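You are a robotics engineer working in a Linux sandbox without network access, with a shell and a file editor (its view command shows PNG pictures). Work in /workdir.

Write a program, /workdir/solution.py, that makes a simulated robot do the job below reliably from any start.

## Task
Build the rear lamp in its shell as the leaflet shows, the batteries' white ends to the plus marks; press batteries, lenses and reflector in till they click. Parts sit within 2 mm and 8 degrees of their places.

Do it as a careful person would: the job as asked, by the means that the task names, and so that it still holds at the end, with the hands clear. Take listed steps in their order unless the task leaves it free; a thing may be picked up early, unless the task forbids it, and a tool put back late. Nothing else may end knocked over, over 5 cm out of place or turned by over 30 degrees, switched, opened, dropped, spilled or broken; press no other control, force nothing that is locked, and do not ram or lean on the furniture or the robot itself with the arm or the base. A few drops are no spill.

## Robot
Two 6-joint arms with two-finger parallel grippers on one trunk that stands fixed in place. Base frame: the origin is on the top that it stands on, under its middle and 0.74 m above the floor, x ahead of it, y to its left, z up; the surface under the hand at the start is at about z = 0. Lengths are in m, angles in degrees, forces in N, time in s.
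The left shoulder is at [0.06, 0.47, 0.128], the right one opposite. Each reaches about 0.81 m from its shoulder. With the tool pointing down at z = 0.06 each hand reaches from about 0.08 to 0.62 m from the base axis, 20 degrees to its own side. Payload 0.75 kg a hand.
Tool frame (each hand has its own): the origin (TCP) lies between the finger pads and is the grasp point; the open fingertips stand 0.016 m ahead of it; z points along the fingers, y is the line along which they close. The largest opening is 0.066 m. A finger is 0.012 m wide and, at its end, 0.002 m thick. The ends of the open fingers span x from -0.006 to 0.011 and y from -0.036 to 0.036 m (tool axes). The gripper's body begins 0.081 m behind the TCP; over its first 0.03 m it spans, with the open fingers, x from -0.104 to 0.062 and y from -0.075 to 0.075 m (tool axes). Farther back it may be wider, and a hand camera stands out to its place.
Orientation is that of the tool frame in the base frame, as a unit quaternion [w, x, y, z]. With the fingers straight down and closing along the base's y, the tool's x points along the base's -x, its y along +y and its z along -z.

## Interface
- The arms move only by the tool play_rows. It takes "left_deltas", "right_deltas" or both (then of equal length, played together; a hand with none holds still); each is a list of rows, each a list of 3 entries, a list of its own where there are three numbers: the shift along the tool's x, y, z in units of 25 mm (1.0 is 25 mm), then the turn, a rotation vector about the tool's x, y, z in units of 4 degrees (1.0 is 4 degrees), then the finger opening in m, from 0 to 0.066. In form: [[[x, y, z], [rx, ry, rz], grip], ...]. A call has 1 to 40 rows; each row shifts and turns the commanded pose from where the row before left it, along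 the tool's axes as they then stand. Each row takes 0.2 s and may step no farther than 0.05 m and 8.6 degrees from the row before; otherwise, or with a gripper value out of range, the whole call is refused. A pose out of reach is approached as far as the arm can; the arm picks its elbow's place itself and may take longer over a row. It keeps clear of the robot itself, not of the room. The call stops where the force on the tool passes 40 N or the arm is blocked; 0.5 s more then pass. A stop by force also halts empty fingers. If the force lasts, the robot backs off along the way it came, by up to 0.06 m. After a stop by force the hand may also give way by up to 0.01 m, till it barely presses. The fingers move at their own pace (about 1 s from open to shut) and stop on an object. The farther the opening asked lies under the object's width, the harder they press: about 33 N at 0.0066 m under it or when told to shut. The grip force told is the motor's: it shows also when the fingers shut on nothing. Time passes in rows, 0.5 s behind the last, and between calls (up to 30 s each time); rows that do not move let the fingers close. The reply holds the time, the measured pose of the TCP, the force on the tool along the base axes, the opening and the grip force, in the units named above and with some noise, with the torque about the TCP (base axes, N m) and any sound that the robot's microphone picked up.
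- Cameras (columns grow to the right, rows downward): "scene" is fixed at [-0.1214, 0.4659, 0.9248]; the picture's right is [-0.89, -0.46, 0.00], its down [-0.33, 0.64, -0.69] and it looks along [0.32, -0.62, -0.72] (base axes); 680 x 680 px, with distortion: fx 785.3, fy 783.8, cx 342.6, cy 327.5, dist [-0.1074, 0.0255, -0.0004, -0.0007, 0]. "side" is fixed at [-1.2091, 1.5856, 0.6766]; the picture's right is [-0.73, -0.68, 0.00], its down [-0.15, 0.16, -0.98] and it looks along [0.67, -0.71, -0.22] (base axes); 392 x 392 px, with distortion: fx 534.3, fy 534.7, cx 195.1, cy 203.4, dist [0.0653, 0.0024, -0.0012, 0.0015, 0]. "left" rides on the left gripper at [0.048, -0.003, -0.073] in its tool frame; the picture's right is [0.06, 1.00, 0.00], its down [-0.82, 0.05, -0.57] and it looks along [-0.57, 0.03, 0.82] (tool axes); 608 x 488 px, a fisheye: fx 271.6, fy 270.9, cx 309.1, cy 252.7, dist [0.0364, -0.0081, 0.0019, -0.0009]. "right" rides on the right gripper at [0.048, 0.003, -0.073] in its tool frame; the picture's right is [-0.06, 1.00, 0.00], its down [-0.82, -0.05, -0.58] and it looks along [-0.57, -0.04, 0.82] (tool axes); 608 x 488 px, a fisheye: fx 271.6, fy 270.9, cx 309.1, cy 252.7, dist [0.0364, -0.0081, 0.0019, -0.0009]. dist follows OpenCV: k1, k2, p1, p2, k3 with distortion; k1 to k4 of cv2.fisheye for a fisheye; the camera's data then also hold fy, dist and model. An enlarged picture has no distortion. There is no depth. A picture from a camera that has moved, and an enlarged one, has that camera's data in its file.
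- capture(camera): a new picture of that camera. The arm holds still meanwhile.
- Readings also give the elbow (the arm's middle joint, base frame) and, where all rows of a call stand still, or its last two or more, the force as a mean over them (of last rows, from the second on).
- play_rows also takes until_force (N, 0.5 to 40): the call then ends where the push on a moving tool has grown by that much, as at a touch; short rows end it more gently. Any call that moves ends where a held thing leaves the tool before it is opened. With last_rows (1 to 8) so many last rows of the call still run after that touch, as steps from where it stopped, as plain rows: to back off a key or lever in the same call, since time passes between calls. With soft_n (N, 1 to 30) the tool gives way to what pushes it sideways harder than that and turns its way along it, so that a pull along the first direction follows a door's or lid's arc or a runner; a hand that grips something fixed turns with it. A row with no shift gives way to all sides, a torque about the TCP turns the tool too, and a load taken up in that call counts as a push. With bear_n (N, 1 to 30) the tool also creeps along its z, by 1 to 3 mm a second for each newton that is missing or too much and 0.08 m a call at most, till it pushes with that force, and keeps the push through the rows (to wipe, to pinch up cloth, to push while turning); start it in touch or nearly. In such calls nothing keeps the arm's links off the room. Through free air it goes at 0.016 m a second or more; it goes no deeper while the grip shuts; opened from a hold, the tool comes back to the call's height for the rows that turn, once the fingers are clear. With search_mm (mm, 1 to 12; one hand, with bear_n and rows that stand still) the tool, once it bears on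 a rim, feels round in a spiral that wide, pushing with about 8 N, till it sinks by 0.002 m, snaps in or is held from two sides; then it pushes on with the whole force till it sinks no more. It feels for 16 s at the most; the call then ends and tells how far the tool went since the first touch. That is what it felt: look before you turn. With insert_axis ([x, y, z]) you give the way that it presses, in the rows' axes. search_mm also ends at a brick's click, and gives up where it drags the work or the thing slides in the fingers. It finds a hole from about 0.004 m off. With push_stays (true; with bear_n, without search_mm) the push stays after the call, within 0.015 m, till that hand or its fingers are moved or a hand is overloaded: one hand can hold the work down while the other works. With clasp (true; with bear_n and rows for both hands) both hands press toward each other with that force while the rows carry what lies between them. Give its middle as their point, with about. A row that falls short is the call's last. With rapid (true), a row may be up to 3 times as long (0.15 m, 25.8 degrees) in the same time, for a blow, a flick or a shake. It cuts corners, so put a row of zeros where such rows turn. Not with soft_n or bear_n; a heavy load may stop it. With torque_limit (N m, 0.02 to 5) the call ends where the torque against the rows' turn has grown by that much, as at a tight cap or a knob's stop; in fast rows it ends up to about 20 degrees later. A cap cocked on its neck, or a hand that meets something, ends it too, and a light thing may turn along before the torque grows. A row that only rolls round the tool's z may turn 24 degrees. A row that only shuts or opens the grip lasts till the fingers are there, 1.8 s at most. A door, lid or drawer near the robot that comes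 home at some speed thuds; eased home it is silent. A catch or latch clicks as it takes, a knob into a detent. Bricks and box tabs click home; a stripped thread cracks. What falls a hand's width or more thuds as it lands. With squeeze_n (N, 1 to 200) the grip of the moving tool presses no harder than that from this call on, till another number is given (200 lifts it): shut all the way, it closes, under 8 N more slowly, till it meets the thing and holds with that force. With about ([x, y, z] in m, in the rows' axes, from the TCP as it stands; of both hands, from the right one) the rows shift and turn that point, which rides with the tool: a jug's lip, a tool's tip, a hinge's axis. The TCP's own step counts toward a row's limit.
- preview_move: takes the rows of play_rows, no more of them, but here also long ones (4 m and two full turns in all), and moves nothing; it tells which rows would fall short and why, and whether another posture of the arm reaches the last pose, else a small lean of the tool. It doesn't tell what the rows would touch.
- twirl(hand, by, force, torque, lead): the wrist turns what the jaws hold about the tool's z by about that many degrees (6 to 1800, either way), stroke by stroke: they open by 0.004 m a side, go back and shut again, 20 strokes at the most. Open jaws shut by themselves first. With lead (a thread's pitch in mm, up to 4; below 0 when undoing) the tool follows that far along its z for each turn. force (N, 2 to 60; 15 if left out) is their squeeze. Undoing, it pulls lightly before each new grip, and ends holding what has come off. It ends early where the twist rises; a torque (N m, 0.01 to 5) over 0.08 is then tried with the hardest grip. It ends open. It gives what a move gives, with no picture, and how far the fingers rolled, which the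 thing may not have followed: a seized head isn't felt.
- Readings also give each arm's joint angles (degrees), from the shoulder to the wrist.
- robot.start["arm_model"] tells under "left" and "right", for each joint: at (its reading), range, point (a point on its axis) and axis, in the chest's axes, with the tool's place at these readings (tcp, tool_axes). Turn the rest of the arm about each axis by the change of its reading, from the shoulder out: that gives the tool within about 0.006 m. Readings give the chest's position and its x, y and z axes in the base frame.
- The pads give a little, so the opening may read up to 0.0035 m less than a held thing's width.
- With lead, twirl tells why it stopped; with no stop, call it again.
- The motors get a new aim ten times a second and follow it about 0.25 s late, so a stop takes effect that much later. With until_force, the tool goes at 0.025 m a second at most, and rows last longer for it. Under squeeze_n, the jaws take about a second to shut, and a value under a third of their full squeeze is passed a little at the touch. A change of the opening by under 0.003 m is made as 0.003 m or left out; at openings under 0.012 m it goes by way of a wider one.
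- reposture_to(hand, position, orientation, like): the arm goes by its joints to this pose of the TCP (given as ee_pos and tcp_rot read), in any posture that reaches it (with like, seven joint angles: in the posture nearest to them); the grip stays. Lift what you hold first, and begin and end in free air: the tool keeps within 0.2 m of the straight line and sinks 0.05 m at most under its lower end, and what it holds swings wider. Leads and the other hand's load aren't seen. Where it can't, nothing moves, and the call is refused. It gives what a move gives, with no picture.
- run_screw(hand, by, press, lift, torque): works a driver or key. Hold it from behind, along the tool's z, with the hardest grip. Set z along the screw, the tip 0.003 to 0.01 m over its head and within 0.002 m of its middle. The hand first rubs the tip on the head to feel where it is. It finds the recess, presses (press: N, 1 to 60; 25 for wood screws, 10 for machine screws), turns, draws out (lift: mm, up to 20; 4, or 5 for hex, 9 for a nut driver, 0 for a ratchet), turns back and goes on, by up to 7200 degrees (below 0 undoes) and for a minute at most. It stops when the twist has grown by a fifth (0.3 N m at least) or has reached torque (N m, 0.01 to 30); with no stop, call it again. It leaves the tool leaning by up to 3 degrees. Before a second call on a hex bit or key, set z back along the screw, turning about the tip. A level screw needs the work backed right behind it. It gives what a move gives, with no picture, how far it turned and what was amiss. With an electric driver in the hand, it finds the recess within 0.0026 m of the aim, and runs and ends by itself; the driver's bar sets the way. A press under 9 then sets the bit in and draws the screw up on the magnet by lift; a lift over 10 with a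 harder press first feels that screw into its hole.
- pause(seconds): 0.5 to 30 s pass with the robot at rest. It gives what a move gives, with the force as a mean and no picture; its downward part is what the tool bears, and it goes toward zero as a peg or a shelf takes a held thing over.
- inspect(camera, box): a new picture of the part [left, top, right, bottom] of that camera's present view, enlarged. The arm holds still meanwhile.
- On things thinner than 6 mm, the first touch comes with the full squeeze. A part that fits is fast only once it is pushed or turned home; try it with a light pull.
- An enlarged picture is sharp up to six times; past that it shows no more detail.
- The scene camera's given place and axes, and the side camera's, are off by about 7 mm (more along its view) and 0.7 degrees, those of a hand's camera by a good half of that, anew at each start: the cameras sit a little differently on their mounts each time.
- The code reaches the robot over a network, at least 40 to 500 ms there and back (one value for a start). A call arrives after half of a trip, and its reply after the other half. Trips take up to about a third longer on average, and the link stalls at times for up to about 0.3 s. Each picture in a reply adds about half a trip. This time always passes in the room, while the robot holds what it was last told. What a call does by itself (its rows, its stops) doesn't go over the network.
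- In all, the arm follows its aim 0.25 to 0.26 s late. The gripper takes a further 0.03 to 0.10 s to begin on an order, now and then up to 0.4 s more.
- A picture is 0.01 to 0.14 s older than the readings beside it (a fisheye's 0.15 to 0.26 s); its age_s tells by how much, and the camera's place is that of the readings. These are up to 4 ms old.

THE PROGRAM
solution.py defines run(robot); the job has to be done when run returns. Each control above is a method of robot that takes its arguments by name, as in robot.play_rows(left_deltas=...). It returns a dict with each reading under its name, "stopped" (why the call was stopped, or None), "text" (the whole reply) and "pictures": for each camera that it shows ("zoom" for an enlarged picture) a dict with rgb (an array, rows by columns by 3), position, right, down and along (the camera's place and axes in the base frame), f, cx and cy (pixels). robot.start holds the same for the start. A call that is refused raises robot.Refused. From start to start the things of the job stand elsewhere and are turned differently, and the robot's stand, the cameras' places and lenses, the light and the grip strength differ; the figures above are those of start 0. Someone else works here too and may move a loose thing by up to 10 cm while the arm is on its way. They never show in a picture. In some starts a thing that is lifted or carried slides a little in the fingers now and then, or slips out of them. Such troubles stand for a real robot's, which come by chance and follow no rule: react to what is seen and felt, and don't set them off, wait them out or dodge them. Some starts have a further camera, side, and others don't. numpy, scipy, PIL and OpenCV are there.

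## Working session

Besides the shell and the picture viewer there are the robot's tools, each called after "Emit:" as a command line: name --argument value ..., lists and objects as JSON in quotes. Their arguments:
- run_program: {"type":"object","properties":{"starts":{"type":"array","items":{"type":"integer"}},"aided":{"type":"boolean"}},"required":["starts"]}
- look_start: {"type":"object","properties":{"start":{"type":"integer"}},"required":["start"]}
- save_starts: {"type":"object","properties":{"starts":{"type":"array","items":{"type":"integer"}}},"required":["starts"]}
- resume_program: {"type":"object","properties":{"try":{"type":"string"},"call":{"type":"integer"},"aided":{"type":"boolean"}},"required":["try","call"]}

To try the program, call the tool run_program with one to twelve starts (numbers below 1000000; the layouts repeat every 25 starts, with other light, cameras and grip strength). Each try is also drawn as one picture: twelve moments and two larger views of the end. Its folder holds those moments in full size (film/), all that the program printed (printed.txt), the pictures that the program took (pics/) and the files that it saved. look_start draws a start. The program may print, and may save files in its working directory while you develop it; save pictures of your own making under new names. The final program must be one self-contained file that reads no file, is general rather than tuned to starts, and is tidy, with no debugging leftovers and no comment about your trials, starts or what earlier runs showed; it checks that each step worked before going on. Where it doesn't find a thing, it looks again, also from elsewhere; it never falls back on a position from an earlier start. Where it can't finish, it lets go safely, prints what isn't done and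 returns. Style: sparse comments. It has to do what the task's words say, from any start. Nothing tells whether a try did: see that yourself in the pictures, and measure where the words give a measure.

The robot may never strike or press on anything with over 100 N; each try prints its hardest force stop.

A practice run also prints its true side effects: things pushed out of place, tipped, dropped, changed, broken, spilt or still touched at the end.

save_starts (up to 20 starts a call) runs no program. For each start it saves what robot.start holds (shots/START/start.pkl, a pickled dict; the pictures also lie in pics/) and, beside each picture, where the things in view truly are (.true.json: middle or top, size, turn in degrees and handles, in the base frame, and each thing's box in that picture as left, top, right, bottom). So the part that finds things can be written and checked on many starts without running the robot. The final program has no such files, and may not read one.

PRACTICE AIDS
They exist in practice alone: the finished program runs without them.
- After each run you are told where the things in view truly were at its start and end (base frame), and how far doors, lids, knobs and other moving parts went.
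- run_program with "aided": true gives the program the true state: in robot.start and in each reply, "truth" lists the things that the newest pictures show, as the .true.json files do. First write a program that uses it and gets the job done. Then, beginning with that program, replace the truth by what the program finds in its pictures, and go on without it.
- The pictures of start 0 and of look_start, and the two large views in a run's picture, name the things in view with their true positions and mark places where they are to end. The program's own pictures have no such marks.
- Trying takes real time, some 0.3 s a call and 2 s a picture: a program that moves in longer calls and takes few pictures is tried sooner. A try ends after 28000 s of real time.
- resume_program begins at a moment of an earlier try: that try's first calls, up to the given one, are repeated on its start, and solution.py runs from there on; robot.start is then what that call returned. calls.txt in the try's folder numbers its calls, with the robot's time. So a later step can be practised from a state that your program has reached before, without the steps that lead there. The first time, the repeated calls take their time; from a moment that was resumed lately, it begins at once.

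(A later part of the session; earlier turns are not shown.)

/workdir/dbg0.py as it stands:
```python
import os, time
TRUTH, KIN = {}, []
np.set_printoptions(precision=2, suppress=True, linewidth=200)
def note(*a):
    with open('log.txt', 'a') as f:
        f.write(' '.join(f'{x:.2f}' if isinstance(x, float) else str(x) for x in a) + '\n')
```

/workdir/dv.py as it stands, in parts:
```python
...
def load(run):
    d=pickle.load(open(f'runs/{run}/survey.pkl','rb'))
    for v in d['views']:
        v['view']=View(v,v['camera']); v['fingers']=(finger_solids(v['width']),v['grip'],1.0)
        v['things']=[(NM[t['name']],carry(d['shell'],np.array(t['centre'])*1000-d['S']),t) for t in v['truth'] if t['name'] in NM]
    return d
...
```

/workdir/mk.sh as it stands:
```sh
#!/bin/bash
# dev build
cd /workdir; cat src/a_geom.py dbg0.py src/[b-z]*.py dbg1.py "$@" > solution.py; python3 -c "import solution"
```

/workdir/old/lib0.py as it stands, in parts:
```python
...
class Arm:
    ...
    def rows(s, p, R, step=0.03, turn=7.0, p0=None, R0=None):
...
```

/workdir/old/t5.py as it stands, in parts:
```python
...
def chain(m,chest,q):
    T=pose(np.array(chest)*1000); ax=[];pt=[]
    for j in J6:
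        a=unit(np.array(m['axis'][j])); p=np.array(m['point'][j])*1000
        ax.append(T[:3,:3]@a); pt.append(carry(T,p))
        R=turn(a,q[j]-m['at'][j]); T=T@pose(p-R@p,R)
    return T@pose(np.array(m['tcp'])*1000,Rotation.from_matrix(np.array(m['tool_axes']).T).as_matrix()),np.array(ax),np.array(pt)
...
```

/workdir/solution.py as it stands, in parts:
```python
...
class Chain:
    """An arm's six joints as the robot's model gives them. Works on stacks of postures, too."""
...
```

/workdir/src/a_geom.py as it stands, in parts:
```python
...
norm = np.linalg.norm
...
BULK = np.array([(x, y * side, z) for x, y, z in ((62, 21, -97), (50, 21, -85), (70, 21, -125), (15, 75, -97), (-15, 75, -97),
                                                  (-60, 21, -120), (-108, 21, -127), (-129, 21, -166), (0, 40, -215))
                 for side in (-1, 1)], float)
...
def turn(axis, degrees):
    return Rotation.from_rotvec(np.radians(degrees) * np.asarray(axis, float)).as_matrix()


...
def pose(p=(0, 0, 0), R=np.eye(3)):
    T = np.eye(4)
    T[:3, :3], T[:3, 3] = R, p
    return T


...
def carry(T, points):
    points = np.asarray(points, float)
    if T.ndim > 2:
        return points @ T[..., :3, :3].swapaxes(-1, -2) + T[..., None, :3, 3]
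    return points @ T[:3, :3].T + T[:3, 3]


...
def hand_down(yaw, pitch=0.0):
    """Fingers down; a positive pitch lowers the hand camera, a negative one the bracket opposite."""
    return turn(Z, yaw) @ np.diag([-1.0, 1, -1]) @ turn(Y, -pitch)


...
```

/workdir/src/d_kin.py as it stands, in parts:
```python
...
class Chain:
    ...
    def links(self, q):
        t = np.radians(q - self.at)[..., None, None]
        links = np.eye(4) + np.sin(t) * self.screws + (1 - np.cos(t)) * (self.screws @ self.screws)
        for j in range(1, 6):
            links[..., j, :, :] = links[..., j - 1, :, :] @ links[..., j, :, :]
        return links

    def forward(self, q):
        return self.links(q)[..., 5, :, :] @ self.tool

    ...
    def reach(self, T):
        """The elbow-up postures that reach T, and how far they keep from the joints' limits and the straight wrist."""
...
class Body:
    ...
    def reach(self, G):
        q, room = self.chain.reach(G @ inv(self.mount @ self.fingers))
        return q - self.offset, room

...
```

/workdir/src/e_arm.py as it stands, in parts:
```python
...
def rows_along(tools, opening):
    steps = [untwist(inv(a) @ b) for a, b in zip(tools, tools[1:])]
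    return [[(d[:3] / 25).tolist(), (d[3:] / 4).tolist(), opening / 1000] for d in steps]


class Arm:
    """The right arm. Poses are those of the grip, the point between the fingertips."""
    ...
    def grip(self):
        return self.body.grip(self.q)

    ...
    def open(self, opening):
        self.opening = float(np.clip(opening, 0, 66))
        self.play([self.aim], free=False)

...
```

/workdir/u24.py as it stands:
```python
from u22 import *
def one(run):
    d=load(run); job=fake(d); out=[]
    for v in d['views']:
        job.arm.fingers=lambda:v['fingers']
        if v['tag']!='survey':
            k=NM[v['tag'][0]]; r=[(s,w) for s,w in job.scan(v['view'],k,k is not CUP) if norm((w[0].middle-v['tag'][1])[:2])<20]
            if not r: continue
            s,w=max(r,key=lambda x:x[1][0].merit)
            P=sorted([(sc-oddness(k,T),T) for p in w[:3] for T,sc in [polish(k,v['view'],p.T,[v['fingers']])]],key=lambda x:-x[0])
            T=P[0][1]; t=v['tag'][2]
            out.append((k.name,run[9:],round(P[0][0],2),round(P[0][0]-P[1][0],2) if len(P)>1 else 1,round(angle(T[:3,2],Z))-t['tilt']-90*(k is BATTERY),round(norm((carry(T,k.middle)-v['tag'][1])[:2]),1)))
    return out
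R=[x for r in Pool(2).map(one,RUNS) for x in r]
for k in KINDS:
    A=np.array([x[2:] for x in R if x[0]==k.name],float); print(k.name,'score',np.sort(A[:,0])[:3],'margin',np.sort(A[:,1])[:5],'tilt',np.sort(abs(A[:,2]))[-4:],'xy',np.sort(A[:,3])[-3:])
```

```bash
cd /workdir && grep -v "REPLY \['stops so far: [0-9]*'\] None" runs/019_start5/log.txt | sed -n '68,190p' | cut -c1-330
```

```text
 26   held 0.77 [-0.02 -0.01  0.04  0.1  -0.12 -0.02]
 26   held 0.77 [-0.02 -0.01  0.04  0.1  -0.12 -0.02]
 26   held 0.77 [-0.02 -0.01  0.04  0.1  -0.12 -0.02]
 26   engaged [0.13 0.03 0.1 ] [0.66 0.53 1.14]
 26     low 1.18 [0. 0. 0. 0. 0.] [1.  1.8 3.3]
 26     low -0.43 [-0.25 -0.38  0.02  0.   -0.02] [1.4 3.  6.1]
 27   shell 0.76 [ 0.14  0.36 -0.25 -0.29  0.28 -0.07]
 27   fitted 0.72 [-0.04 -0.21 -0.11  0.2  -1.38  0.09]
 27   fitted 0.72 [ 0.03 -0.21 -0.15  0.21 -2.03  0.09]
 28   ways [(0.27, [0.0, 0.0, 1.0])]
 28   preview [ 46.41  -5.27 146.96   1.34  65.82   0.66] right hand would fall short: row 4, 5 (row 4: the arm would meet the robot's body; short by 0.008 m 
 28   preview [ 52.74  -5.49 147.18  -2.68  65.65  -5.42] every row is in reach
 28 mirror cup [ 144.12 -377.22    5.57] cost 3.21 tilt 25.27
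 28    REPLY ['stops so far: 1', "stopped in row 8 (right hand): the arm was blocked (arm near the robot's body); the commanded pose is now the measured one"] stopped in row 8 (right hand): the arm was blocked (arm near the robot's body); the commanded pose is now the measured one
 28 TROUBLE the arm stopped: stopped in row 8 (right hand): the arm was blocked (arm near the robot's body); the commanded pose is now the measured one
 29   ways [(0.21, [0.0, 0.0, 1.0])]
 29   preview [ 46.38  -5.17 146.86   1.36  65.92   0.59] right hand would fall short: row 5 (row 5: the arm would meet the robot's body; short by 0.043 m and
 29   preview [ 52.7   -5.4  147.09  -2.65  65.75  -5.52] every row is in reach
 29 mirror cup [ 144.23 -377.11    5.66] cost 3.21 tilt 25.36
 30   over 0.87 [-0.14 -0.03  0.3   0.24  0.36 -0.  ]
 30    REPLY ['stops so far: 2', "stopped in row 1 (right hand): the arm was blocked (arm near the robot's body); the commanded pose is now the measured one"] stopped in row 1 (right hand): the arm was blocked (arm near the robot's body); the commanded pose is now the measured one
 30 TROUBLE the arm stopped: stopped in row 1 (right hand): the arm was blocked (arm near the robot's body); the commanded pose is now the measured one
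 31   ways [(0.24, [0.0, 0.0, 1.0])]
 31   preview [ 46.69  -5.18 146.85   1.24  65.94   1.05] right hand would fall short: row 5 (row 5: the arm would meet the robot's body; short by 0.04 m and 
 31   preview [ 53.01  -5.36 147.07  -2.77  65.79  -5.07] every row is in reach
 31 mirror cup [ 144.03 -376.89    5.72] cost 3.17 tilt 25.42
 31    REPLY ['stops so far: 3', "stopped in row 4 (right hand): the arm was blocked (arm near the robot's body); the commanded pose is now the measured one"] stopped in row 4 (right hand): the arm was blocked (arm near the robot's body); the commanded pose is now the measured one
 31 TROUBLE the arm stopped: stopped in row 4 (right hand): the arm was blocked (arm near the robot's body); the commanded pose is now the measured one
 32   ways [(0.24, [0.0, 0.0, 1.0])]
 32   preview [ 46.6   -4.95 146.77   1.26  66.01   0.94] right hand would fall short: row 5 (row 5: the arm would meet the robot's body; short by 0.041 m and
 32   preview [ 52.9   -5.15 146.99  -2.73  65.86  -5.21] every row is in reach
 32 mirror cup [ 144.05 -377.03    5.48] cost 3.18 tilt 25.62
 32    REPLY ['stops so far: 4', "stopped in row 4 (right hand): the arm was blocked (arm near the robot's body); the commanded pose is now the measured one"] stopped in row 4 (right hand): the arm was blocked (arm near the robot's body); the commanded pose is now the measured one
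 32 TROUBLE the arm stopped: stopped in row 4 (right hand): the arm was blocked (arm near the robot's body); the commanded pose is now the measured one
 33   ways [(0.24, [0.0, 0.0, 1.0])]
 33   preview [ 46.75  -5.03 146.73   1.15  66.05   1.18] right hand would fall short: row 5 (row 5: the arm would meet the robot's body; short by 0.041 m and
 33   preview [ 53.05  -5.2  146.94  -2.85  65.91  -4.97] every row is in reach
 33 mirror cup [ 144.27 -376.81    5.77] cost 3.15 tilt 25.58
 34   over 0.86 [-0.27 -0.27 -0.15  0.56  0.53 -0.01]
 34    REPLY ['stops so far: 5', "stopped in row 1 (right hand): the arm was blocked (arm near the robot's body); the commanded pose is now the measured one"] stopped in row 1 (right hand): the arm was blocked (arm near the robot's body); the commanded pose is now the measured one
 34 TROUBLE the arm stopped: stopped in row 1 (right hand): the arm was blocked (arm near the robot's body); the commanded pose is now the measured one
 34    REPLY ["right hand out of reach, approached as far as the arm can: row 1 (row 1: the arm would meet the robot's body; short by 0.005 m and 0.0 degrees)", 'stops so far: 5'] None
 35   ways [(0.37, [0.0, 0.0, 1.0])]
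 35   preview [ 45.95  -4.91 146.71   1.78  66.27  -0.22] right hand would fall short: row 4, 5 (row 4: the arm would meet the robot's body; short by 0.005 m 
 35   preview [ 52.25  -5.23 146.96  -2.19  66.04  -6.42] every row is in reach
 35 mirror cup [ 143.51 -377.2     5.94] cost 3.30 tilt 25.66
 36   over 0.85 [ 0.54 -0.05 -0.22 -0.07 -0.16  0.  ]
 36   at [-0.82 -0.62 -1.2  -0.05  0.01  0.32] [0.6 0.8 1.6]
 36   at [-0.29 -0.2  -0.69  0.05 -0.05  0.26] [0.8 0.2 2.6]
 36   width 14.40 31.00 [-0.21  0.03 -0.59  0.06 -0.06  0.01]
 36    REPLY ["right hand out of reach, approached as far as the arm can: row 4 (row 4: the arm would meet the robot's body; short by 0.008 m and 0.0 degrees)", 'stops so far: 5'] None
 37   held 0.81 [-0.21 -0.09 -0.1   0.7  -0.55  0.34]
 37   held 0.81 [-0.22 -0.09 -0.1   0.71 -0.57  0.34]
 37   held 0.81 [-0.22 -0.09 -0.1   0.71 -0.57  0.34]
 37    REPLY ["right hand out of reach, approached as far as the arm can: row 1 (row 1: the arm would meet the robot's body; short by 0.024 m and 0.0 degrees)", 'stops so far: 5'] None
 38   shell 0.06 [-0.53  0.2  -0.47 -0.73 -0.46  0.42]
 38   shell 0.06 [ 4.49 -8.84 -4.65 -0.65  1.62 -0.26]
 38 TROUBLE the shell is not to be seen
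 39   held 0.80 [-0.03 -0.03  0.06  0.08 -0.11  0.04]
 39   held 0.80 [-0.03 -0.03  0.06  0.08 -0.12  0.04]
 39   held 0.80 [-0.03 -0.03  0.06  0.08 -0.12  0.04]
 39     low 13.03 [ 0.1   0.39 -0.08 -0.14  0.01] [-3.4 -2.9  0.9]
 39     low 11.46 [1.44 1.18 0.21 0.04 0.12] [-1.5 -1.2  1.8]
 39     low 10.52 [ 1.73  2.04  0.47 -0.06  0.05] [ 0.  -0.2  1.9]
 39     low 8.22 [ 0.27  0.81  0.02 -0.2  -0.08] [1.4 2.4 3. ]
 39     low 5.93 [ 0.07  0.12  0.09 -0.34  0.08] [0.4 0.8 3.2]
 39     low 4.20 [-0.18 -1.65 -0.21  0.46  0.13] [ 0.5 -0.1  3. ]
 39     low 1.48 [ 0.11 -0.67 -0.15  0.34  0.14] [-0.4 -0.1  2.7]
 39     low -0.12 [ 0.85  0.82  0.08 -0.04 -0.12] [ 1.8  0.9 11.8]
 39     low -0.13 [ 1.05  1.59  0.52 -0.59 -0.36] [ 4.8  3.8 -0.5]
 39     low -0.21 [ 0.37  1.78  0.42 -0.6   0.15] [ 1.8  1.1 13.6]
 39     low -0.04 [0.25 1.88 0.1  0.21 0.37] [-4.  -2.4  5. ]
 39     low -0.16 [ 0.59  1.68 -0.09  0.01 -0.37] [-3.3 -1.7 14.5]
 39     low 0.99 [ 3.27  2.35  0.98 -0.67  0.26] [ 1.7  2.1 -0.3]
 39     low 0.06 [ 1.38  1.84  0.63 -0.33  0.05] [0.7 1.1 4.6]
 39     low -0.10 [ 1.1   1.52  0.22 -0.73 -0.1 ] [ 3.2  1.5 18. ]
 40   ways [(0.23, [0.0, 0.0, 1.0])]
 40   preview [ 46.68  -4.67 146.27   1.31  65.97   0.98] every row is in reach
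 40 mirror cup [ 145.98 -374.49    5.58] cost 3.00 tilt 25.40
 41   over 0.86 [-0.07 -0.17  0.13  0.69  0.53 -0.01]
 41   at [-0.07  0.11 -1.47  0.06 -0.23  0.06] [1.4 1.1 3.7]
 41   at [-0.18  0.19  0.29 -0.02 -0.11  0.08] [ 2.5  3.  10.6]
 41   width 13.70 30.60 [-2.59  2.92  0.46  0.55  0.54  0.24]
 41    REPLY ["right hand out of reach, approached as far as the arm can: row 4 (row 4: the arm would meet the robot's body; short by 0.004 m and 0.0 degrees)", 'stops so far: 5'] None
 42   held 0.77 [-0.04 -0.06  0.27  0.23 -0.32  0.12]
 42   held 0.77 [-0.05 -0.06  0.28  0.23 -0.33  0.11]
 42   held 0.77 [-0.05 -0.06  0.28  0.23 -0.33  0.12]
 42    REPLY ["right hand out of reach, approached as far as the arm can: row 1 (row 1: the arm would meet the robot's body; short by 0.025 m and 0.0 degrees)", 'stops so far: 5'] None
 43   shell 0.51 [-2.45 -1.23  1.38 -0.72 -0.59 -0.01]
 44   held 0.76 [-0.01 -0.01  0.01  0.1  -0.02  0.05]
 44   held 0.76 [-0.01 -0.01  0.01  0.1  -0.02  0.05]
 44   held 0.76 [-0.01 -0.01  0.01  0.1  -0.02  0.05]
 45   shell 0.76 [0.11 0.28 0.44 0.07 0.03 0.03]
 46   held 0.80 [ 0.09  0.04 -0.07 -0.09  0.44 -0.05]
 46   held 0.80 [ 0.09  0.04 -0.08 -0.09  0.45 -0.05]
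 46   held 0.80 [ 0.09  0.04 -0.08 -0.09  0.45 -0.05]
 46     low 16.68 [-1.65 -1.24 -0.09 -0.87 -0.32] [-3.3 -2.4  1.3]
 46     low 14.24 [ 0.36  0.45  0.18 -0.26 -0.1 ] [-5.  -1.9  0.5]
 46     low 13.57 [0.56 0.66 0.14 0.03 0.01] [-3.9 -1.3  1. ]
 46     low 11.42 [ 1.3   0.1  -0.03  0.08 -0.13] [-2.1 -0.6  1.1]
 46     low 10.79 [ 2.72  0.39 -0.11 -0.4  -0.23] [ 1.7 -0.5  2.3]
 46     low 9.16 [-0.64  1.62  0.32 -0.14  0.37] [1.3 0.6 3.3]
 46     low 7.22 [-0.31 -0.06 -0.16 -0.03 -0.03] [2.4 1.  2.8]
 46     low 7.22 [-0.31 -0.06 -0.16 -0.03 -0.03] [2.4 1.  2.8]
 46     low 5.00 [-0.14 -0.31 -0.29  0.07 -0.15] [0.2 0.  3.9]
 46     low 3.42 [ 0.2   0.39  0.13 -0.27  0.15] [ 1.3 -0.3  3.7]
 46     low 1.40 [ 0.3   0.47  0.14 -0.18 -0.02] [0.2 0.4 3. ]
 47   held 0.75 [ 0.09  0.01 -0.13 -0.01  0.12 -0.01]
 47   held 0.75 [ 0.09  0.01 -0.13 -0.01  0.13 -0.01]
 47   held 0.75 [ 0.09  0.01 -0.13 -0.01  0.13 -0.01]
 47   engaged [0.04 0.05 0.09] [0.3  0.49 1.55]
 47     low 1.40 [0. 0. 0. 0. 0.] [0.2 0.4 3. ]
 47     low -0.41 [ 0.4  -0.12  0.14  0.12 -0.22] [-0.2 -0.8  6.3]
 48   shell 0.72 [ 0.4   0.52  0.26 -0.4   0.47 -0.11]
 49   fitted 0.82 [-0.42  0.42  0.17  0.56 -0.48  0.  ]
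 49   fitted 0.82 [-0.44  0.43  0.21  0.59 -0.49  0.  ]
 50   ways [(0.37, [-0.0, 0.0, 1.0])]
 50 mirror cup [ 363.29 -359.82    9.69] cost 0.00 tilt 0.16
 51   over 0.73 [-0.06  0.32  0.02  0.08  0.14 -0.  ]
 51   at [-0.09 -0.26 -1.1  -0.08  0.19  0.11] [1.6 0.3 3. ]
 51   at [ 0.47 -0.01  0.77  0.08 -0.09  0.06] [-3.1 -1.8  1.5]
 51   width 13.70 30.60 [ 0.59 -0.43  0.79 -0.03 -0.15 -0.03]
 52   held 0.72 [-0.14 -0.01  0.1  -0.03 -0.22 -0.  ]
```

```bash
cd /workdir && cat > x5.py <<'E'

def run(robot):
    import pickle, re
    arm = Arm(robot); body = arm.body
    rng = np.random.default_rng(1); out = []
    base = arm.chain.points[0]
    print(arm.chain.points, arm.chain.limits)
    while len(out) < 500:
        az = rng.uniform(0, 80); z = rng.uniform(0, 110)
        d = turn(Z, az) @ X
        yaw = rng.uniform(-180, 180) if rng.random() < 0.5 else az + rng.choice([0, 180]) + rng.normal() * 20
        lean = turn(np.cross(Z, d), rng.uniform(-15, 52)) @ turn(d, rng.normal() * 10)
        R = lean @ hand_down(yaw)
        G = np.array([pose(base * (1, 1, 0) + d * r + z * Z, R) for r in np.arange(250, 60, -6.0)])
        q, room = body.reach(G)
        ok = np.cumprod(room > 0).astype(bool)
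        if ok.sum() < 5 or body.grip(q[ok])[:, 2, 3].min() < -1: continue
        q, G = q[ok], G[ok]
        tools = arm.chain.forward(np.r_[np.linspace(arm.q, q[0], 7), q[1:]])
        try:
            t = robot.preview_move(right_deltas=rows_along(tools, 30))['text']
        except robot.Refused as e:
            print('refused', e); continue
        out.append((q, G, t))
    pickle.dump((out, robot.start['arm_model'], robot.start['chest position']), open('prev.pkl', 'wb'))
E
./mk.sh x5.py
```

```text
(no output)
```

Emit:
run_program --starts '[5]' --aided true

```text
start 5: the program ran to its end; ended at 125 s after 500 calls; force stops 0; side effects: none; picture: runs/020_start5/film.png
truly, at the start (base frame, m): circuit board middle [0.229, -0.167, 0.01], turned -24.0 degrees; mirror cup middle [0.135, -0.376, 0.005], turned 42.0 degrees; mirror cup middle [0.355, -0.359, 0.009], turned 85.0 degrees; lamp button middle [0.425, -0.157, 0.01], turned 107.0 degrees; battery middle [0.239, -0.281, 0.009], turned -68.0 degrees; side lens middle [0.094, -0.117, 0.003], turned 32.0 degrees; battery middle [0.279, -0.346, 0.009], turned -88.0 degrees; side lens middle [0.4, -0.33, 0.007], turned 157.0 degrees; lamp lens middle [0.373, -0.044, 0.015], turned -53.0 degrees; reflector middle [0.394, -0.442, 0.014], turned 56.0 degrees; new jockey wheel middle [0.238, 0.355, 0.015], turned -90.0 degrees; cage plate middle [0.44, 0.222, 0.014], turned -90.0 degrees; new jockey wheel middle [0.238, 0.27, 0.015], turned -90.0 degrees; leaflet middle [0.629, 0.25, 0.133], turned -90.0 degrees; thumb nut middle [0.277, 0.188, 0.013], turned -90.0 degrees; lamp shell middle [0.33, -0.21, 0.012], turned -90.0 degrees
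truly, at the end (base frame, m): circuit board middle [0.229, -0.167, 0.01], turned -24.0 degrees; mirror cup middle [0.135, -0.376, 0.005], turned 42.0 degrees; mirror cup middle [0.355, -0.359, 0.009], turned 85.0 degrees; lamp button middle [0.425, -0.157, 0.01], turned 107.0 degrees; battery middle [0.239, -0.281, 0.009], turned -68.0 degrees; side lens middle [0.094, -0.117, 0.003], turned 32.0 degrees; battery middle [0.279, -0.346, 0.009], turned -88.0 degrees; side lens middle [0.4, -0.33, 0.007], turned 157.0 degrees; lamp lens middle [0.373, -0.044, 0.015], turned -53.0 degrees; reflector middle [0.394, -0.442, 0.014], turned 56.0 degrees; new jockey wheel middle [0.238, 0.355, 0.015], turned -90.0 degrees; cage plate middle [0.44, 0.222, 0.014], turned -90.0 degrees; new jockey wheel middle [0.238, 0.27, 0.015], turned -90.0 degrees; leaflet middle [0.629, 0.25, 0.133], turned -90.0 degrees; thumb nut middle [0.277, 0.188, 0.013], turned -90.0 degrees; lamp shell middle [0.33, -0.21, 0.012], turned -90.0 degrees
[[  60.1 -470.1   80. ]
 [  60.1 -470.1  128. ]
 [  45.3 -477.1  433.4]
 [ 214.8 -396.9  502.9]
 [ 299.6 -356.8  537.6]
 [ 298.4 -357.5  432.8]] [[-175.  175.]
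 [-104.   70.]
 [   2.  178.]
 [-175.  175.]
 [-105.  126.]
 [-175.  175.]]
```

```bash
cd /workdir && cat > u25.py <<'E'
import pickle,re,collections
from solution import *
out,model,chest=pickle.load(open('runs/020_start5/prev.pkl','rb'))
ch=Chain({'arm_model':{'right':model['right']},'chest position':chest},'right')
C=collections.Counter(); rows=[]
for q,G,t in out:
    m=re.search(r'fall short: rows? (\d+).*?\(row \d+: ([^;]*)',t)
    why=m.group(2) if m else 'ok'; C[why]+=1
    k=int(m.group(1))-6 if m else None
    rows.append((why,k,q,G))
print(C); print(out[0][2][:400])
B=[(q[k],G[k],q[k-1]) for why,k,q,G in rows if k is not None and k>0 and 'body' in why]
print(len(B), sum(1 for why,k,q,G in rows if k is not None and k<=0))
Q=np.array([b[0] for b in B]); 
print(np.percentile(Q,[0,5,25,50,75,95,100],axis=0))
ok=np.array([q[-1] for why,k,q,G in rows if k is None]); print('ok',np.percentile(ok,[0,5,25,50,75,95,100],axis=0))
import matplotlib; matplotlib.use('Agg'); import matplotlib.pyplot as P
f,a=P.subplots(2,2,figsize=(12,10)); a=a.ravel()
a[0].scatter(Q[:,4],Q[:,2],c=Q[:,5],cmap='hsv',s=14); a[0].set_xlabel('q4'); a[0].set_ylabel('q2')
a[1].scatter(Q[:,5],Q[:,2],c=Q[:,4],s=14); a[1].set_xlabel('q5')
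a[2].scatter(Q[:,1],Q[:,2],c=Q[:,4],s=14); a[2].set_xlabel('q1')
a[3].scatter(ok[:,4],ok[:,2],c=ok[:,5],cmap='hsv',s=14); a[3].set_xlabel('ok q4')
P.tight_layout(); P.savefig('v/a.png',dpi=80)
E
python3 u25.py
```

```text
Counter({"the arm would meet the robot's body": 474, 'ok': 26})
right hand would fall short: row 33, 34, 35, 36, 37 (row 33: the arm would meet the robot's body; short by 0.004 m and 0.0 degrees; no clear posture reaches the last pose from here)
474 0
[[ -24.15  -67.47  131.73  -30.4    30.27 -174.84]
 [  -1.07  -53.48  135.44  -14.85   46.26 -164.32]
 [  17.11  -34.12  141.74   -5.23   63.83  -74.69]
 [  39.54  -21.88  147.73   -0.43   75.03    3.33]
 [  61.09   -8.43  153.85    4.53   86.6    90.93]
 [  85.86    7.38  159.18   14.63   94.56  161.11]
 [ 125.87   15.35  164.67   37.96  100.48  174.05]]
ok [[ -18.36  -74.28  124.93  -10.51   64.37 -174.91]
 [  -8.5   -64.8   125.45   -8.7    72.9  -174.88]
 [  16.07  -33.84  141.56   -1.22   88.71  -27.15]
 [  35.8   -21.68  143.52    1.54   93.93   -6.87]
 [  57.07  -10.91  147.31    6.9    98.2   157.92]
 [  68.34   12.63  154.55   12.59  100.24  174.88]
 [  82.31   17.22  155.39   15.68  100.58  174.99]]Traceback (most recent call last):
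  File "/workdir/u25.py", line 17, in <module>
    import matplotlib; matplotlib.use('Agg'); import matplotlib.pyplot as P
    ^^^^^^^^^^^^^^^^^
ModuleNotFoundError: No module named 'matplotlib'
```

```bash
cd /workdir && sed -i '/^import matplotlib/,$d' u25.py && cat >> u25.py <<'E'
G=np.array([b[1] for b in B])
def seg(p,a,b):
    d=b-a; t=np.clip(((p-a[...,None,:])*d[...,None,:]).sum(-1)/(d*d).sum(-1)[...,None],0,1)
    return norm(p-a[...,None,:]-t[...,None]*d[...,None,:],axis=-1)
L=ch.links(Q); sh=np.tile(ch.points[1],(len(Q),1)); el=(L[:,1]@np.r_[ch.points[2],1])[:,:3]
pts=carry(G,np.r_[BULK,[(0,0,0),(0,0,-50),(0,0,-200)]])
d1=seg(pts,sh*(1,1,0),sh); d2=seg(pts,sh,el)
print('post',np.percentile(d1.min(1),[0,5,25,50,75,95,100]),'upper',np.percentile(d2.min(1),[0,5,25,50,75,95,100]))
d=np.minimum(d1,d2); print('both',np.percentile(d.min(1),[0,5,25,50,75,95,100]))
for lo in range(-180,180,30):
    m=(Q[:,5]>=lo)&(Q[:,5]<lo+30)
    print(lo,m.sum(),np.percentile(d.min(1)[m],[0,25,50,75,100]).round(),collections.Counter(d.argmin(1)[m]//2).most_common(3),'upper' ,(d2.min(1)<d1.min(1))[m].mean().round(1), 'q2',np.percentile(Q[m,2],[0,50,100]).round())
for lo in range(130,165,5):
    m=(Q[:,2]>=lo)&(Q[:,2]<lo+5); print(lo,m.sum(),np.percentile(d.min(1)[m],[0,25,50,75,100]).round(),np.percentile(Q[m,4],[0,50,100]).round())
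E
python3 u25.py | tail -22
```

```text
 [  82.31   17.22  155.39   15.68  100.58  174.99]]
post [ 27.72  46.18  69.98  88.5  106.   124.   136.  ] upper [ 24.01  39.65  64.98  86.55 105.83 129.31 148.28]
both [ 24.01  39.65  64.    82.65 102.88 124.   136.  ]
-180 53 [ 31.  52.  74.  91. 115.] [(np.int64(6), 35), (np.int64(7), 13), (np.int64(9), 5)] upper 0.9 q2 [134. 147. 158.]
-150 32 [ 28.  73.  99. 115. 136.] [(np.int64(6), 13), (np.int64(9), 11), (np.int64(4), 6)] upper 0.6 q2 [133. 146. 161.]
-120 26 [ 57.  72.  87. 108. 133.] [(np.int64(4), 17), (np.int64(9), 4), (np.int64(6), 3)] upper 0.5 q2 [134. 148. 160.]
-90 14 [ 65.  80.  92. 102. 127.] [(np.int64(3), 9), (np.int64(4), 3), (np.int64(9), 2)] upper 0.4 q2 [134. 149. 158.]
-60 41 [ 47.  80.  94. 108. 136.] [(np.int64(9), 12), (np.int64(3), 10), (np.int64(0), 9)] upper 0.4 q2 [132. 148. 161.]
-30 60 [ 38.  64.  90. 104. 124.] [(np.int64(0), 23), (np.int64(9), 22), (np.int64(2), 8)] upper 0.4 q2 [134. 146. 165.]
0 65 [ 36.  64.  79. 100. 124.] [(np.int64(0), 30), (np.int64(9), 21), (np.int64(2), 9)] upper 0.5 q2 [132. 148. 163.]
30 38 [ 41.  69.  83. 100. 128.] [(np.int64(0), 12), (np.int64(2), 9), (np.int64(3), 8)] upper 0.5 q2 [134. 150. 163.]
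60 24 [ 53.  86.  94. 114. 135.] [(np.int64(3), 13), (np.int64(9), 6), (np.int64(4), 4)] upper 0.5 q2 [133. 145. 158.]
90 27 [ 57.  82.  87. 102. 128.] [(np.int64(4), 16), (np.int64(9), 7), (np.int64(6), 2)] upper 0.6 q2 [134. 145. 157.]
120 39 [ 39.  69.  98. 109. 130.] [(np.int64(6), 19), (np.int64(9), 12), (np.int64(4), 6)] upper 0.5 q2 [132. 148. 160.]
150 55 [ 24.  42.  60.  79. 118.] [(np.int64(6), 30), (np.int64(7), 19), (np.int64(9), 6)] upper 0.9 q2 [136. 152. 159.]
130 22 [112. 118. 124. 130. 136.] [80. 88. 97.]
135 78 [ 76. 100. 108. 115. 136.] [ 74.  87. 100.]
140 77 [ 64.  83.  98. 106. 121.] [65. 81. 99.]
145 96 [ 64.  75.  89.  97. 111.] [59. 75. 96.]
150 108 [ 41.  56.  66.  81. 113.] [46. 67. 94.]
155 81 [ 24.  39.  52.  71. 111.] [30. 55. 90.]
160 12 [36. 46. 50. 61. 75.] [35. 53. 59.]
```

```bash
cd /workdir && cat >> u25.py <<'E'
print('----')
def at(j,p): return (L[:,j]@np.r_[p,1])[:,:3]
for name,p in (('p3',at(2,ch.points[3])),('p4',at(3,ch.points[4])),('p5',at(4,ch.points[5]))):
    print(name,'post',np.percentile(seg(p[:,None],sh*(1,1,0),sh),[0,5,25,50,75,95,100]),'upper',np.percentile(seg(p[:,None],sh,el),[0,5,25,50,75,95,100]))
for z in range(-300,20,30):
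    p=carry(G,[(0,0,z)]); print(z,np.percentile(seg(p,sh*(1,1,0),sh),[0,5,50,95,100]),np.percentile(seg(p,sh,el),[0,5,50,95,100]))
for cols in ([4],[1],[1,4],[0,1,3,4]):
    A=np.c_[np.ones(len(Q)),Q[:,cols]]; c=np.linalg.lstsq(A,Q[:,2],rcond=None)[0]; print(cols,c,np.percentile(Q[:,2]-A@c,[0,5,25,50,75,95,100]))
o=np.argsort(Q[:,2]); 
for i in o[::16]: print(Q[i].round(), G[i][:3,3].round(), round(norm(G[i][:2,3]-sh[0,:2])))
E
python3 u25.py | sed -n '/----/,$p'
```

```text
----
p3 post [155.37 172.88 190.7  211.76 232.63 254.56 267.4 ] upper [ 89.5  106.22 121.49 137.73 152.11 165.43 172.36]
p4 post [139.35 167.45 194.31 224.65 253.72 283.56 300.75] upper [134.2  159.29 182.21 206.57 228.14 248.13 258.53]
p5 post [ 90.27 113.35 138.95 156.8  175.48 201.32 219.23] upper [ 90.27 113.35 138.9  156.61 174.51 197.78 213.43]
-300 [195.98 223.98 296.11 360.42 375.58] [150.05 180.84 249.77 296.97 308.72]
-270 [174.98 202.69 270.01 332.45 347.65] [146.73 173.59 232.99 277.81 290.03]
-240 [152.38 181.7  243.7  304.8  320.37] [139.48 165.69 219.36 261.75 272.41]
-210 [132.73 163.7  219.   277.8  295.16] [128.43 157.33 203.35 245.57 256.26]
-180 [117.55 148.34 195.73 253.67 270.93] [117.41 145.89 186.75 230.2  241.88]
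-150 [108.7  131.96 175.48 228.9  247.88] [108.7  130.89 172.02 215.65 228.64]
-120 [ 97.76 115.94 160.35 207.25 225.22] [ 97.64 115.91 158.37 200.68 215.85]
-90 [ 76.19 102.62 150.34 185.43 202.65] [ 76.19 102.62 150.19 187.41 203.13]
-60 [ 62.07  90.5  139.07 171.11 194.27] [ 62.07  90.5  143.59 179.83 205.64]
-30 [ 60.56  79.57 129.97 166.5  201.13] [ 60.83  79.57 141.96 185.82 223.14]
0 [ 64.  70. 118. 172. 208.] [ 66.9   78.98 146.45 202.49 243.1 ]
[4] [175.87  -0.38] [-11.59  -8.15  -3.64   0.04   3.37   8.68  14.19]
[1] [140.76  -0.31] [-9.3  -6.48 -4.32 -1.2   3.9   9.44 12.73]
[1, 4] [165.28  -0.26  -0.32] [-4.3  -3.07 -1.4  -0.07  1.28  3.11  5.57]
[0, 1, 3, 4] [165.31  -0.    -0.26  -0.01  -0.32] [-4.33 -3.1  -1.44 -0.07  1.26  3.07  5.65]
[ 42.  13. 132.  -6.  85. -59.] [ 177. -401.   26.] 136
[ 41.   4. 134. -11.  97.  38.] [ 165. -430.   83.] 112
[ 25.  11. 136.  -0.  83.  31.] [ 161. -422.   23.] 112
[  26.   13.  137.    1.   79. -145.] [ 161. -422.    2.] 112
[  61.   11.  138.    8.   76. -139.] [  96. -351.    0.] 124
[  92.  -14.  139.   -6.   99. -112.] [  83. -385.  105.] 88
[ -15.   -0.  140.   11.   82. -173.] [ 184. -460.   38.] 124
[  1.  -3. 141.  -2.  73.  86.] [ 190. -469.   22.] 130
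[ 90.  10. 142.  -5.  75.  -3.] [  77. -378.    5.] 94
[  13.   -1.  143.   11.   67. -101.] [ 186. -405.    4.] 142
[ 15. -28. 144.  -1.  93. -71.] [ 135. -458.  101.] 76
[ 60. -26. 145.  -7.  96.  12.] [ 112. -432.  105.] 64
[  38.  -29.  146.   11.   74. -138.] [ 145. -357.   75.] 142
[ 74. -13. 147.  -0.  66. 106.] [  96. -339.   23.] 136
[ 42. -26. 147.   7.  67.  41.] [ 152. -354.   57.] 148
[  52.  -42.  148.    7.   87. -123.] [  95. -389.   98.] 88
[ 44. -22. 149. -18.  66. 102.] [ 203. -413.   45.] 154
[  6. -14. 150.  -2.  64. 165.] [ 184. -464.   14.] 124
[ 66. -45. 151.   1.  71. -50.] [ 111. -357.   82.] 124
[ 41. -34. 152. -12.  67. -10.] [ 185. -417.   61.] 136
[ 20. -48. 153. -11.  70. 134.] [ 196. -459.   87.] 136
[ 66. -17. 153. -11.  50.  49.] [ 150. -345.    3.] 154
[ 44. -32. 154.   4.  67. 157.] [ 135. -379.   42.] 118
[ 14. -23. 154.   7.  47. 126.] [ 219. -405.   15.] 172
[ 47. -29. 155.  16.  62. -58.] [ 107. -349.   34.] 130
[ 17. -35. 156.  12.  63. 145.] [ 166. -394.   41.] 130
[ 21. -30. 157.   7.  42. -51.] [ 220. -393.   24.] 178
[ 14. -50. 158.  -7.  64.  25.] [ 184. -463.   60.] 124
[ 15. -28. 159.  -1.  49. -13.] [ 192. -438.    8.] 136
[ 10. -48. 160.  -7.  56.  26.] [ 196. -468.   48.] 136
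```

```bash
cd /workdir && cat >> u25.py <<'E'
print('====')
r=norm(G[:,:2,3]-sh[:,:2],axis=1); z=G[:,2,3]; lean=Q[:,1]+Q[:,2]+Q[:,4]-180; az=np.degrees(np.arctan2(G[:,1,3]-sh[:,1],G[:,0,3]-sh[:,0]))
for l0 in range(-15,55,10):
    s=f'lean {l0:3d}: '
    for z0 in range(0,110,22):
        m=(lean>=l0)&(lean<l0+10)&(z>=z0)&(z<z0+22)
        s+=(' %3d/%3d/%3d(%2d)'%(*np.percentile(r[m],[0,50,100]),m.sum())) if m.any() else ' '*16
    print(s)
res=Q[:,2]+0.26*Q[:,1]+0.32*Q[:,4]
print('by roll',[(lo,np.percentile(res[(Q[:,5]>=lo)&(Q[:,5]<lo+30)],[0,50,100]).round().tolist()) for lo in range(-180,180,30)])
print('by q3',[(lo,np.percentile(res[(Q[:,3]>=lo)&(Q[:,3]<lo+10)],[0,50,100]).round().tolist()) for lo in range(-20,20,10)])
# a ball on the hand against a ball near the shoulder
def f(x):
    p=carry(G,[(0,0,x[0])])[:,0]; c=(L[:,0]@np.r_[ch.points[1]+(x[1],0,x[2]),1])[:,:3]
    return norm(p-c,axis=1)-x[3]
s=least_squares(f,[-100,0,0,150],loss='soft_l1'); print(s.x,np.percentile(s.fun,[0,5,50,95,100]))
def f(x):
    p=carry(G,[(0,0,x[0])])[:,0]; c=ch.points[1]+x[1:4]
    return norm(p-c,axis=1)-x[4]
s=least_squares(f,[-100,0,0,0,150],loss='soft_l1'); print(s.x,np.percentile(s.fun,[0,5,50,95,100]))
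E
python3 u25.py | sed -n '/====/,$p'
```

```text
====
lean -15:  159/178/208(13) 130/166/177( 9) 112/136/172(11) 118/133/142(10)  64/ 70/ 94( 5)
lean  -5:  136/160/196(18) 124/136/183(20) 118/136/166(17)  93/124/142(14)  63/ 76/130(18)
lean   5:  118/142/184(23) 106/135/154(19) 111/136/154(17)  93/109/142(12)  63/ 81/106(13)
lean  15:  106/124/153(18) 105/115/154(12) 106/124/142(14) 105/123/130( 9)  70/ 81/105(13)
lean  25:  112/123/142( 9) 105/118/142(14) 106/112/130(14)  82/106/130(15)  63/ 81/ 88(18)
lean  35:   93/111/136(13) 100/106/142(12) 106/123/136(15)  87/106/118(15)  81/ 94/105(10)
lean  45:   82/112/130( 9) 105/112/136(14) 111/118/124( 7)  81/112/118(14)  63/ 81/ 82( 9)
by roll [(-180, [163.0, 166.0, 169.0]), (-150, [162.0, 165.0, 171.0]), (-120, [162.0, 164.0, 168.0]), (-90, [162.0, 164.0, 168.0]), (-60, [162.0, 165.0, 171.0]), (-30, [162.0, 166.0, 171.0]), (0, [162.0, 166.0, 170.0]), (30, [161.0, 165.0, 171.0]), (60, [161.0, 164.0, 170.0]), (90, [163.0, 164.0, 169.0]), (120, [162.0, 166.0, 170.0]), (150, [164.0, 166.0, 169.0])]
by q3 [(-20, [162.0, 166.0, 170.0]), (-10, [161.0, 165.0, 171.0]), (0, [161.0, 165.0, 171.0]), (10, [162.0, 166.0, 169.0])]
[-50.49  30.   -93.68 131.36] [-38.25 -24.57  -0.07  16.97  39.25]
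[-48.05  23.04  20.97 -95.15 129.42] [-43.35 -23.92   0.18  16.14  37.55]
```

```bash
cd /workdir && cat >> u25.py <<'E'
print('++++')
import itertools
a,b=(Q[:,1]+22)/20,(Q[:,4]-75)/15
F={'1':a*0+1,'a':a,'b':b,'aa':a*a,'ab':a*b,'bb':b*b}
def rep(F):
    A=np.array(list(F.values())).T; c=np.linalg.lstsq(A,Q[:,2],rcond=None)[0]; e=Q[:,2]-A@c
    print(dict(zip(F,c.round(2).tolist())),np.percentile(e,[0,5,25,50,75,95,100])); return e
e=rep(F)
t=np.radians(Q[:,5]); u=np.radians(Q[:,0])
e=rep({**F,'c5':np.cos(t),'s5':np.sin(t),'c25':np.cos(2*t),'s25':np.sin(2*t),'q3':(Q[:,3]/10)**2,'c0':np.cos(u),'s0':np.sin(u),'c40':np.cos(4*u),'s40':np.sin(4*u),'c20':np.cos(2*u),'s20':np.sin(2*u)})
for z0 in range(0,110,10):
    m=(z>=z0)&(z<z0+10); print(z0,np.percentile(res[m],[0,25,50,75,100]).round(1),np.percentile(r[m],[0,50,100]).round())
for z0 in range(0,80,10):
    m=(az>=z0)&(az<z0+10); print('az',z0,np.percentile(res[m],[0,25,50,75,100]).round(1),np.percentile(r[m&(z<70)],[0,50,100]).round())
print(out[3][2][:600])
E
python3 u25.py | sed -n '/++++/,$p'
```

```text
++++
{'1': 147.3, 'a': -5.15, 'b': -4.57, 'aa': -0.2, 'ab': -0.18, 'bb': 0.19} [-5.59 -2.83 -1.36  0.01  1.15  3.19  5.45]
{'1': 146.35, 'a': -5.05, 'b': -4.39, 'aa': -0.26, 'ab': -0.18, 'bb': 0.16, 'c5': 0.08, 's5': 0.11, 'c25': 1.06, 's25': -0.02, 'q3': 0.4, 'c0': -0.03, 's0': 1.85, 'c40': -0.39, 's40': -0.32, 'c20': 1.03, 's20': -1.18} [-4.1  -2.56 -1.18 -0.11  1.06  2.82  4.27]
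0 [161.1 164.8 166.3 167.6 170. ] [ 82. 142. 208.]
10 [162.4 164.3 166.  167.8 170.8] [ 94. 136. 184.]
20 [162.4 165.  165.9 167.3 171. ] [106. 130. 184.]
30 [162.8 165.4 166.4 167.1 170.5] [100. 124. 166.]
40 [161.6 164.2 165.5 166.5 168.3] [106. 124. 166.]
50 [161.5 163.5 165.2 166.  170.3] [106. 124. 172.]
60 [161.3 163.2 164.1 165.2 168.5] [ 88. 124. 148.]
70 [162.  163.7 164.5 165.1 168.2] [ 88. 112. 142.]
80 [162.  163.7 165.8 166.5 169.7] [ 70. 100. 142.]
90 [164.8 165.6 166.4 167.  171.3] [ 64.  82. 106.]
100 [162.9 164.3 166.4 167.3 170.5] [64. 76. 94.]
az 0 [162.3 164.3 165.5 166.9 169.3] [ 94. 124. 196.]
az 10 [162.  164.2 165.8 166.9 170.4] [100. 133. 172.]
az 20 [162.2 164.1 165.7 166.9 171.3] [100. 136. 178.]
az 30 [161.1 163.2 165.4 166.8 171. ] [100. 136. 208.]
az 40 [161.6 164.3 165.9 167.1 169.7] [ 88. 130. 184.]
az 50 [161.8 164.  165.3 166.3 170. ] [ 82. 130. 184.]
az 60 [162.  164.1 165.6 166.7 170.8] [ 94. 124. 184.]
az 70 [162.1 164.2 165.5 166.9 170.3] [ 94. 124. 184.]
right hand would fall short: row 29, 30, 31, 32, 33, 34, 35, 36, 37 (row 29: the arm would meet the robot's body; short by 0.004 m and 0.0 degrees; no clear posture reaches the last pose from here)
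```

```bash
cd /workdir && cat >> u25.py <<'E'
print('####')
m=np.where((lean>22)&(z<60))[0]; m=m[np.argsort(r[m])]
for i in m[::2]: print(int(round(r[i])),'z',int(z[i]),'lean',int(lean[i]),'az',int(az[i]),Q[i].round().astype(int))
E
python3 u25.py | sed -n '/####/,$p'
```

```text
####
82 z 4 lean 46 az 50 [ 47   8 144   2  74 -11]
94 z 4 lean 46 az 79 [ 90  10 142  -5  75  -3]
94 z 0 lean 42 az 8 [  0   7 144   4  72   0]
100 z 10 lean 35 az 3 [  15   -3  147   -6   71 -162]
100 z 30 lean 44 az 61 [ 52   3 141   5  80 -22]
106 z 36 lean 41 az 71 [ 63   0 141   4  81 -10]
106 z 32 lean 41 az 57 [ 52   1 141   3  80 -33]
106 z 25 lean 27 az 64 [ 71 -12 148  -3  72 166]
106 z 33 lean 25 az 27 [ 31 -14 148  -2  72   8]
106 z 25 lean 48 az 54 [ 58   8 138  -1  82 -17]
106 z 5 lean 40 az 3 [  2   6 142   0  73  21]
106 z 52 lean 25 az 33 [ 18 -18 147   8  77 -23]
106 z 14 lean 40 az 40 [ 51   4 142  -5  75  -5]
106 z 50 lean 25 az 77 [ 61 -20 148   8  77 160]
106 z 55 lean 28 az 64 [ 63 -15 144   0  79   0]
112 z 22 lean 49 az 25 [ 25  11 136   0  83  31]
112 z 40 lean 46 az 64 [ 74   3 138  -5  85 164]
112 z 50 lean 51 az 4 [ 10   8 134  -3  90  -1]
112 z 30 lean 27 az 32 [ 36 -11 146  -2  72  -7]
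112 z 27 lean 51 az 13 [   7   10  136    4   86 -154]
112 z 26 lean 22 az 14 [ 19 -14 149  -3  68  32]
112 z 32 lean 30 az 54 [ 63  -8 144  -4  74 -18]
112 z 17 lean 33 az 6 [  31   -6  148  -12   71 -133]
112 z 49 lean 37 az 6 [ -8  -7 142   7  83 145]
112 z 27 lean 50 az 38 [ 42  11 136  -2  84  -9]
112 z 59 lean 27 az 38 [  36  -18  144    1   80 -175]
118 z 17 lean 26 az 60 [ 55 -10 147   2  68 132]
118 z 40 lean 50 az 43 [ 45   9 134  -1  87  27]
118 z 51 lean 31 az 55 [ 51 -11 142   2  80 141]
118 z 29 lean 34 az 20 [ 26  -4 142  -3  77 171]
118 z 10 lean 38 az 16 [  22    3  142   -2   74 -134]
118 z 23 lean 23 az 35 [ -1 -17 154  22  66 -51]
124 z 28 lean 27 az 0 [  0 -10 145   0  72 141]
124 z 19 lean 32 az 60 [ 60  -2 142   0  72  30]
124 z 45 lean 54 az 77 [ 98  11 134 -11  89 -12]
124 z 50 lean 39 az 53 [ 74  -4 140 -12  83 169]
124 z 0 lean 44 az 73 [  61   11  138    8   76 -139]
124 z 59 lean 50 az 44 [  47    5  133    0   93 -144]
124 z 22 lean 23 az 14 [   8  -13  148    4   68 -153]
124 z 59 lean 47 az 28 [ 46   4 135  -9  90 -11]
124 z 16 lean 23 az 69 [ 103  -15  154  -20   65 -126]
124 z 47 lean 38 az 78 [  67   -4  139    7   83 -125]
124 z 43 lean 33 az 77 [ 79  -7 140  -2  79 106]
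130 z 23 lean 48 az 61 [ 62  11 133  -1  84  66]
130 z 18 lean 47 az 52 [ 57  11 134  -2  82 -90]
130 z 32 lean 50 az 33 [ 39  11 132  -4  88 133]
130 z 21 lean 31 az 0 [  1  -3 141  -2  73  86]
136 z 51 lean 42 az 28 [ 17   3 134   6  86  71]
136 z 7 lean 33 az 41 [ 31   2 141   6  71  98]
136 z 56 lean 39 az 33 [ 37  -1 134  -1  86 -76]
136 z 26 lean 50 az 30 [ 42  13 132  -6  85 -59]
136 z 59 lean 40 az 41 [ 34   0 134   4  87  78]
136 z 21 lean 40 az 36 [  37    5  136    0   79 -120]
136 z 10 lean 29 az 48 [  55   -2  142   -4   69 -108]
142 z 14 lean 22 az 54 [ 58  -7 145  -2  65 -83]
142 z 42 lean 32 az 36 [ 32  -3 137   4  79 -99]
```

```bash
cd /workdir && python3 - <<'E'
import pickle,numpy as np
A=pickle.load(open('allp.pkl','rb'))
print(type(A), (list(A.items())[0] if isinstance(A,dict) else A[:3]))
E
grep -n "" u24.py | head -30
```

```text
<class 'list'> [(0, 'circuit board', np.float64(253.0), np.float64(-12.0), np.float64(13.0)), (0, 'mirror cup', np.float64(438.0), np.float64(-322.0), np.float64(9.0)), (0, 'mirror cup', np.float64(179.0), np.float64(-326.0), np.float64(5.0))]
1:from u22 import *
2:def one(run):
3:    d=load(run); job=fake(d); out=[]
4:    for v in d['views']:
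5:        job.arm.fingers=lambda:v['fingers']
6:        if v['tag']!='survey':
7:            k=NM[v['tag'][0]]; r=[(s,w) for s,w in job.scan(v['view'],k,k is not CUP) if norm((w[0].middle-v['tag'][1])[:2])<20]
8:            if not r: continue
9:            s,w=max(r,key=lambda x:x[1][0].merit)
10:            P=sorted([(sc-oddness(k,T),T) for p in w[:3] for T,sc in [polish(k,v['view'],p.T,[v['fingers']])]],key=lambda x:-x[0])
11:            T=P[0][1]; t=v['tag'][2]
12:            out.append((k.name,run[9:],round(P[0][0],2),round(P[0][0]-P[1][0],2) if len(P)>1 else 1,round(angle(T[:3,2],Z))-t['tilt']-90*(k is BATTERY),round(norm((carry(T,k.middle)-v['tag'][1])[:2]),1)))
13:    return out
14:R=[x for r in Pool(2).map(one,RUNS) for x in r]
15:for k in KINDS:
16:    A=np.array([x[2:] for x in R if x[0]==k.name],float); print(k.name,'score',np.sort(A[:,0])[:3],'margin',np.sort(A[:,1])[:5],'tilt',np.sort(abs(A[:,2]))[-4:],'xy',np.sort(A[:,3])[-3:])
```

```bash
cd /workdir && python3 - <<'E'
import pickle,numpy as np
A=pickle.load(open('allp.pkl','rb'))
R=sorted((round(np.hypot(x-60,y+470)),s,n,int(x),int(y),int(z)) for s,n,x,y,z in A if x is not None)
for r in R[:14]: print(r)
print()
for r in R[-12:]: print(r)
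print(len(R), 'x',np.percentile([r[3] for r in R],[0,5,95,100]),'y',np.percentile([r[4] for r in R],[0,5,95,100]))
E
```

```text
(120, 5, 'mirror cup', 135, -376, 5)
(165, 8, 'reflector', 108, -312, 11)
(167, 11, 'circuit board', 101, -308, 6)
(187, 0, 'mirror cup', 179, -326, 5)
(188, 12, 'lamp lens', 115, -290, 11)
(190, 6, 'battery', 218, -364, 14)
(194, 6, 'reflector', 51, -276, 11)
(194, 12, 'battery', 222, -364, 9)
(195, 2, 'battery', 218, -355, 14)
(195, 3, 'battery', 218, -355, 14)
(195, 7, 'battery', 218, -355, 14)
(203, 8, 'mirror cup', 229, -358, 9)
(215, 3, 'mirror cup', 272, -503, 5)
(218, 13, 'battery', 233, -337, 9)

(525, 14, 'mirror cup', 291, 1, 7)
(529, 5, 'lamp lens', 373, -44, 15)
(545, 10, 'side lens', 429, -69, 7)
(549, 4, 'lamp lens', 393, -33, 15)
(555, 11, 'mirror cup', 409, -39, 9)
(557, 12, 'reflector', 431, -54, 15)
(558, 1, 'side lens', 360, 1, 6)
(597, 0, 'side lens', 474, -40, 6)
(599, 10, 'mirror cup', 395, 27, 5)
(615, 3, 'lamp lens', 431, 21, 16)
(637, 8, 'mirror cup', 396, 71, 5)
(647, 14, 'side lens', 508, -3, 3)
164 x [ 51.  101.3 431.  508. ] y [-503.   -398.5   -27.15   71.  ]
```

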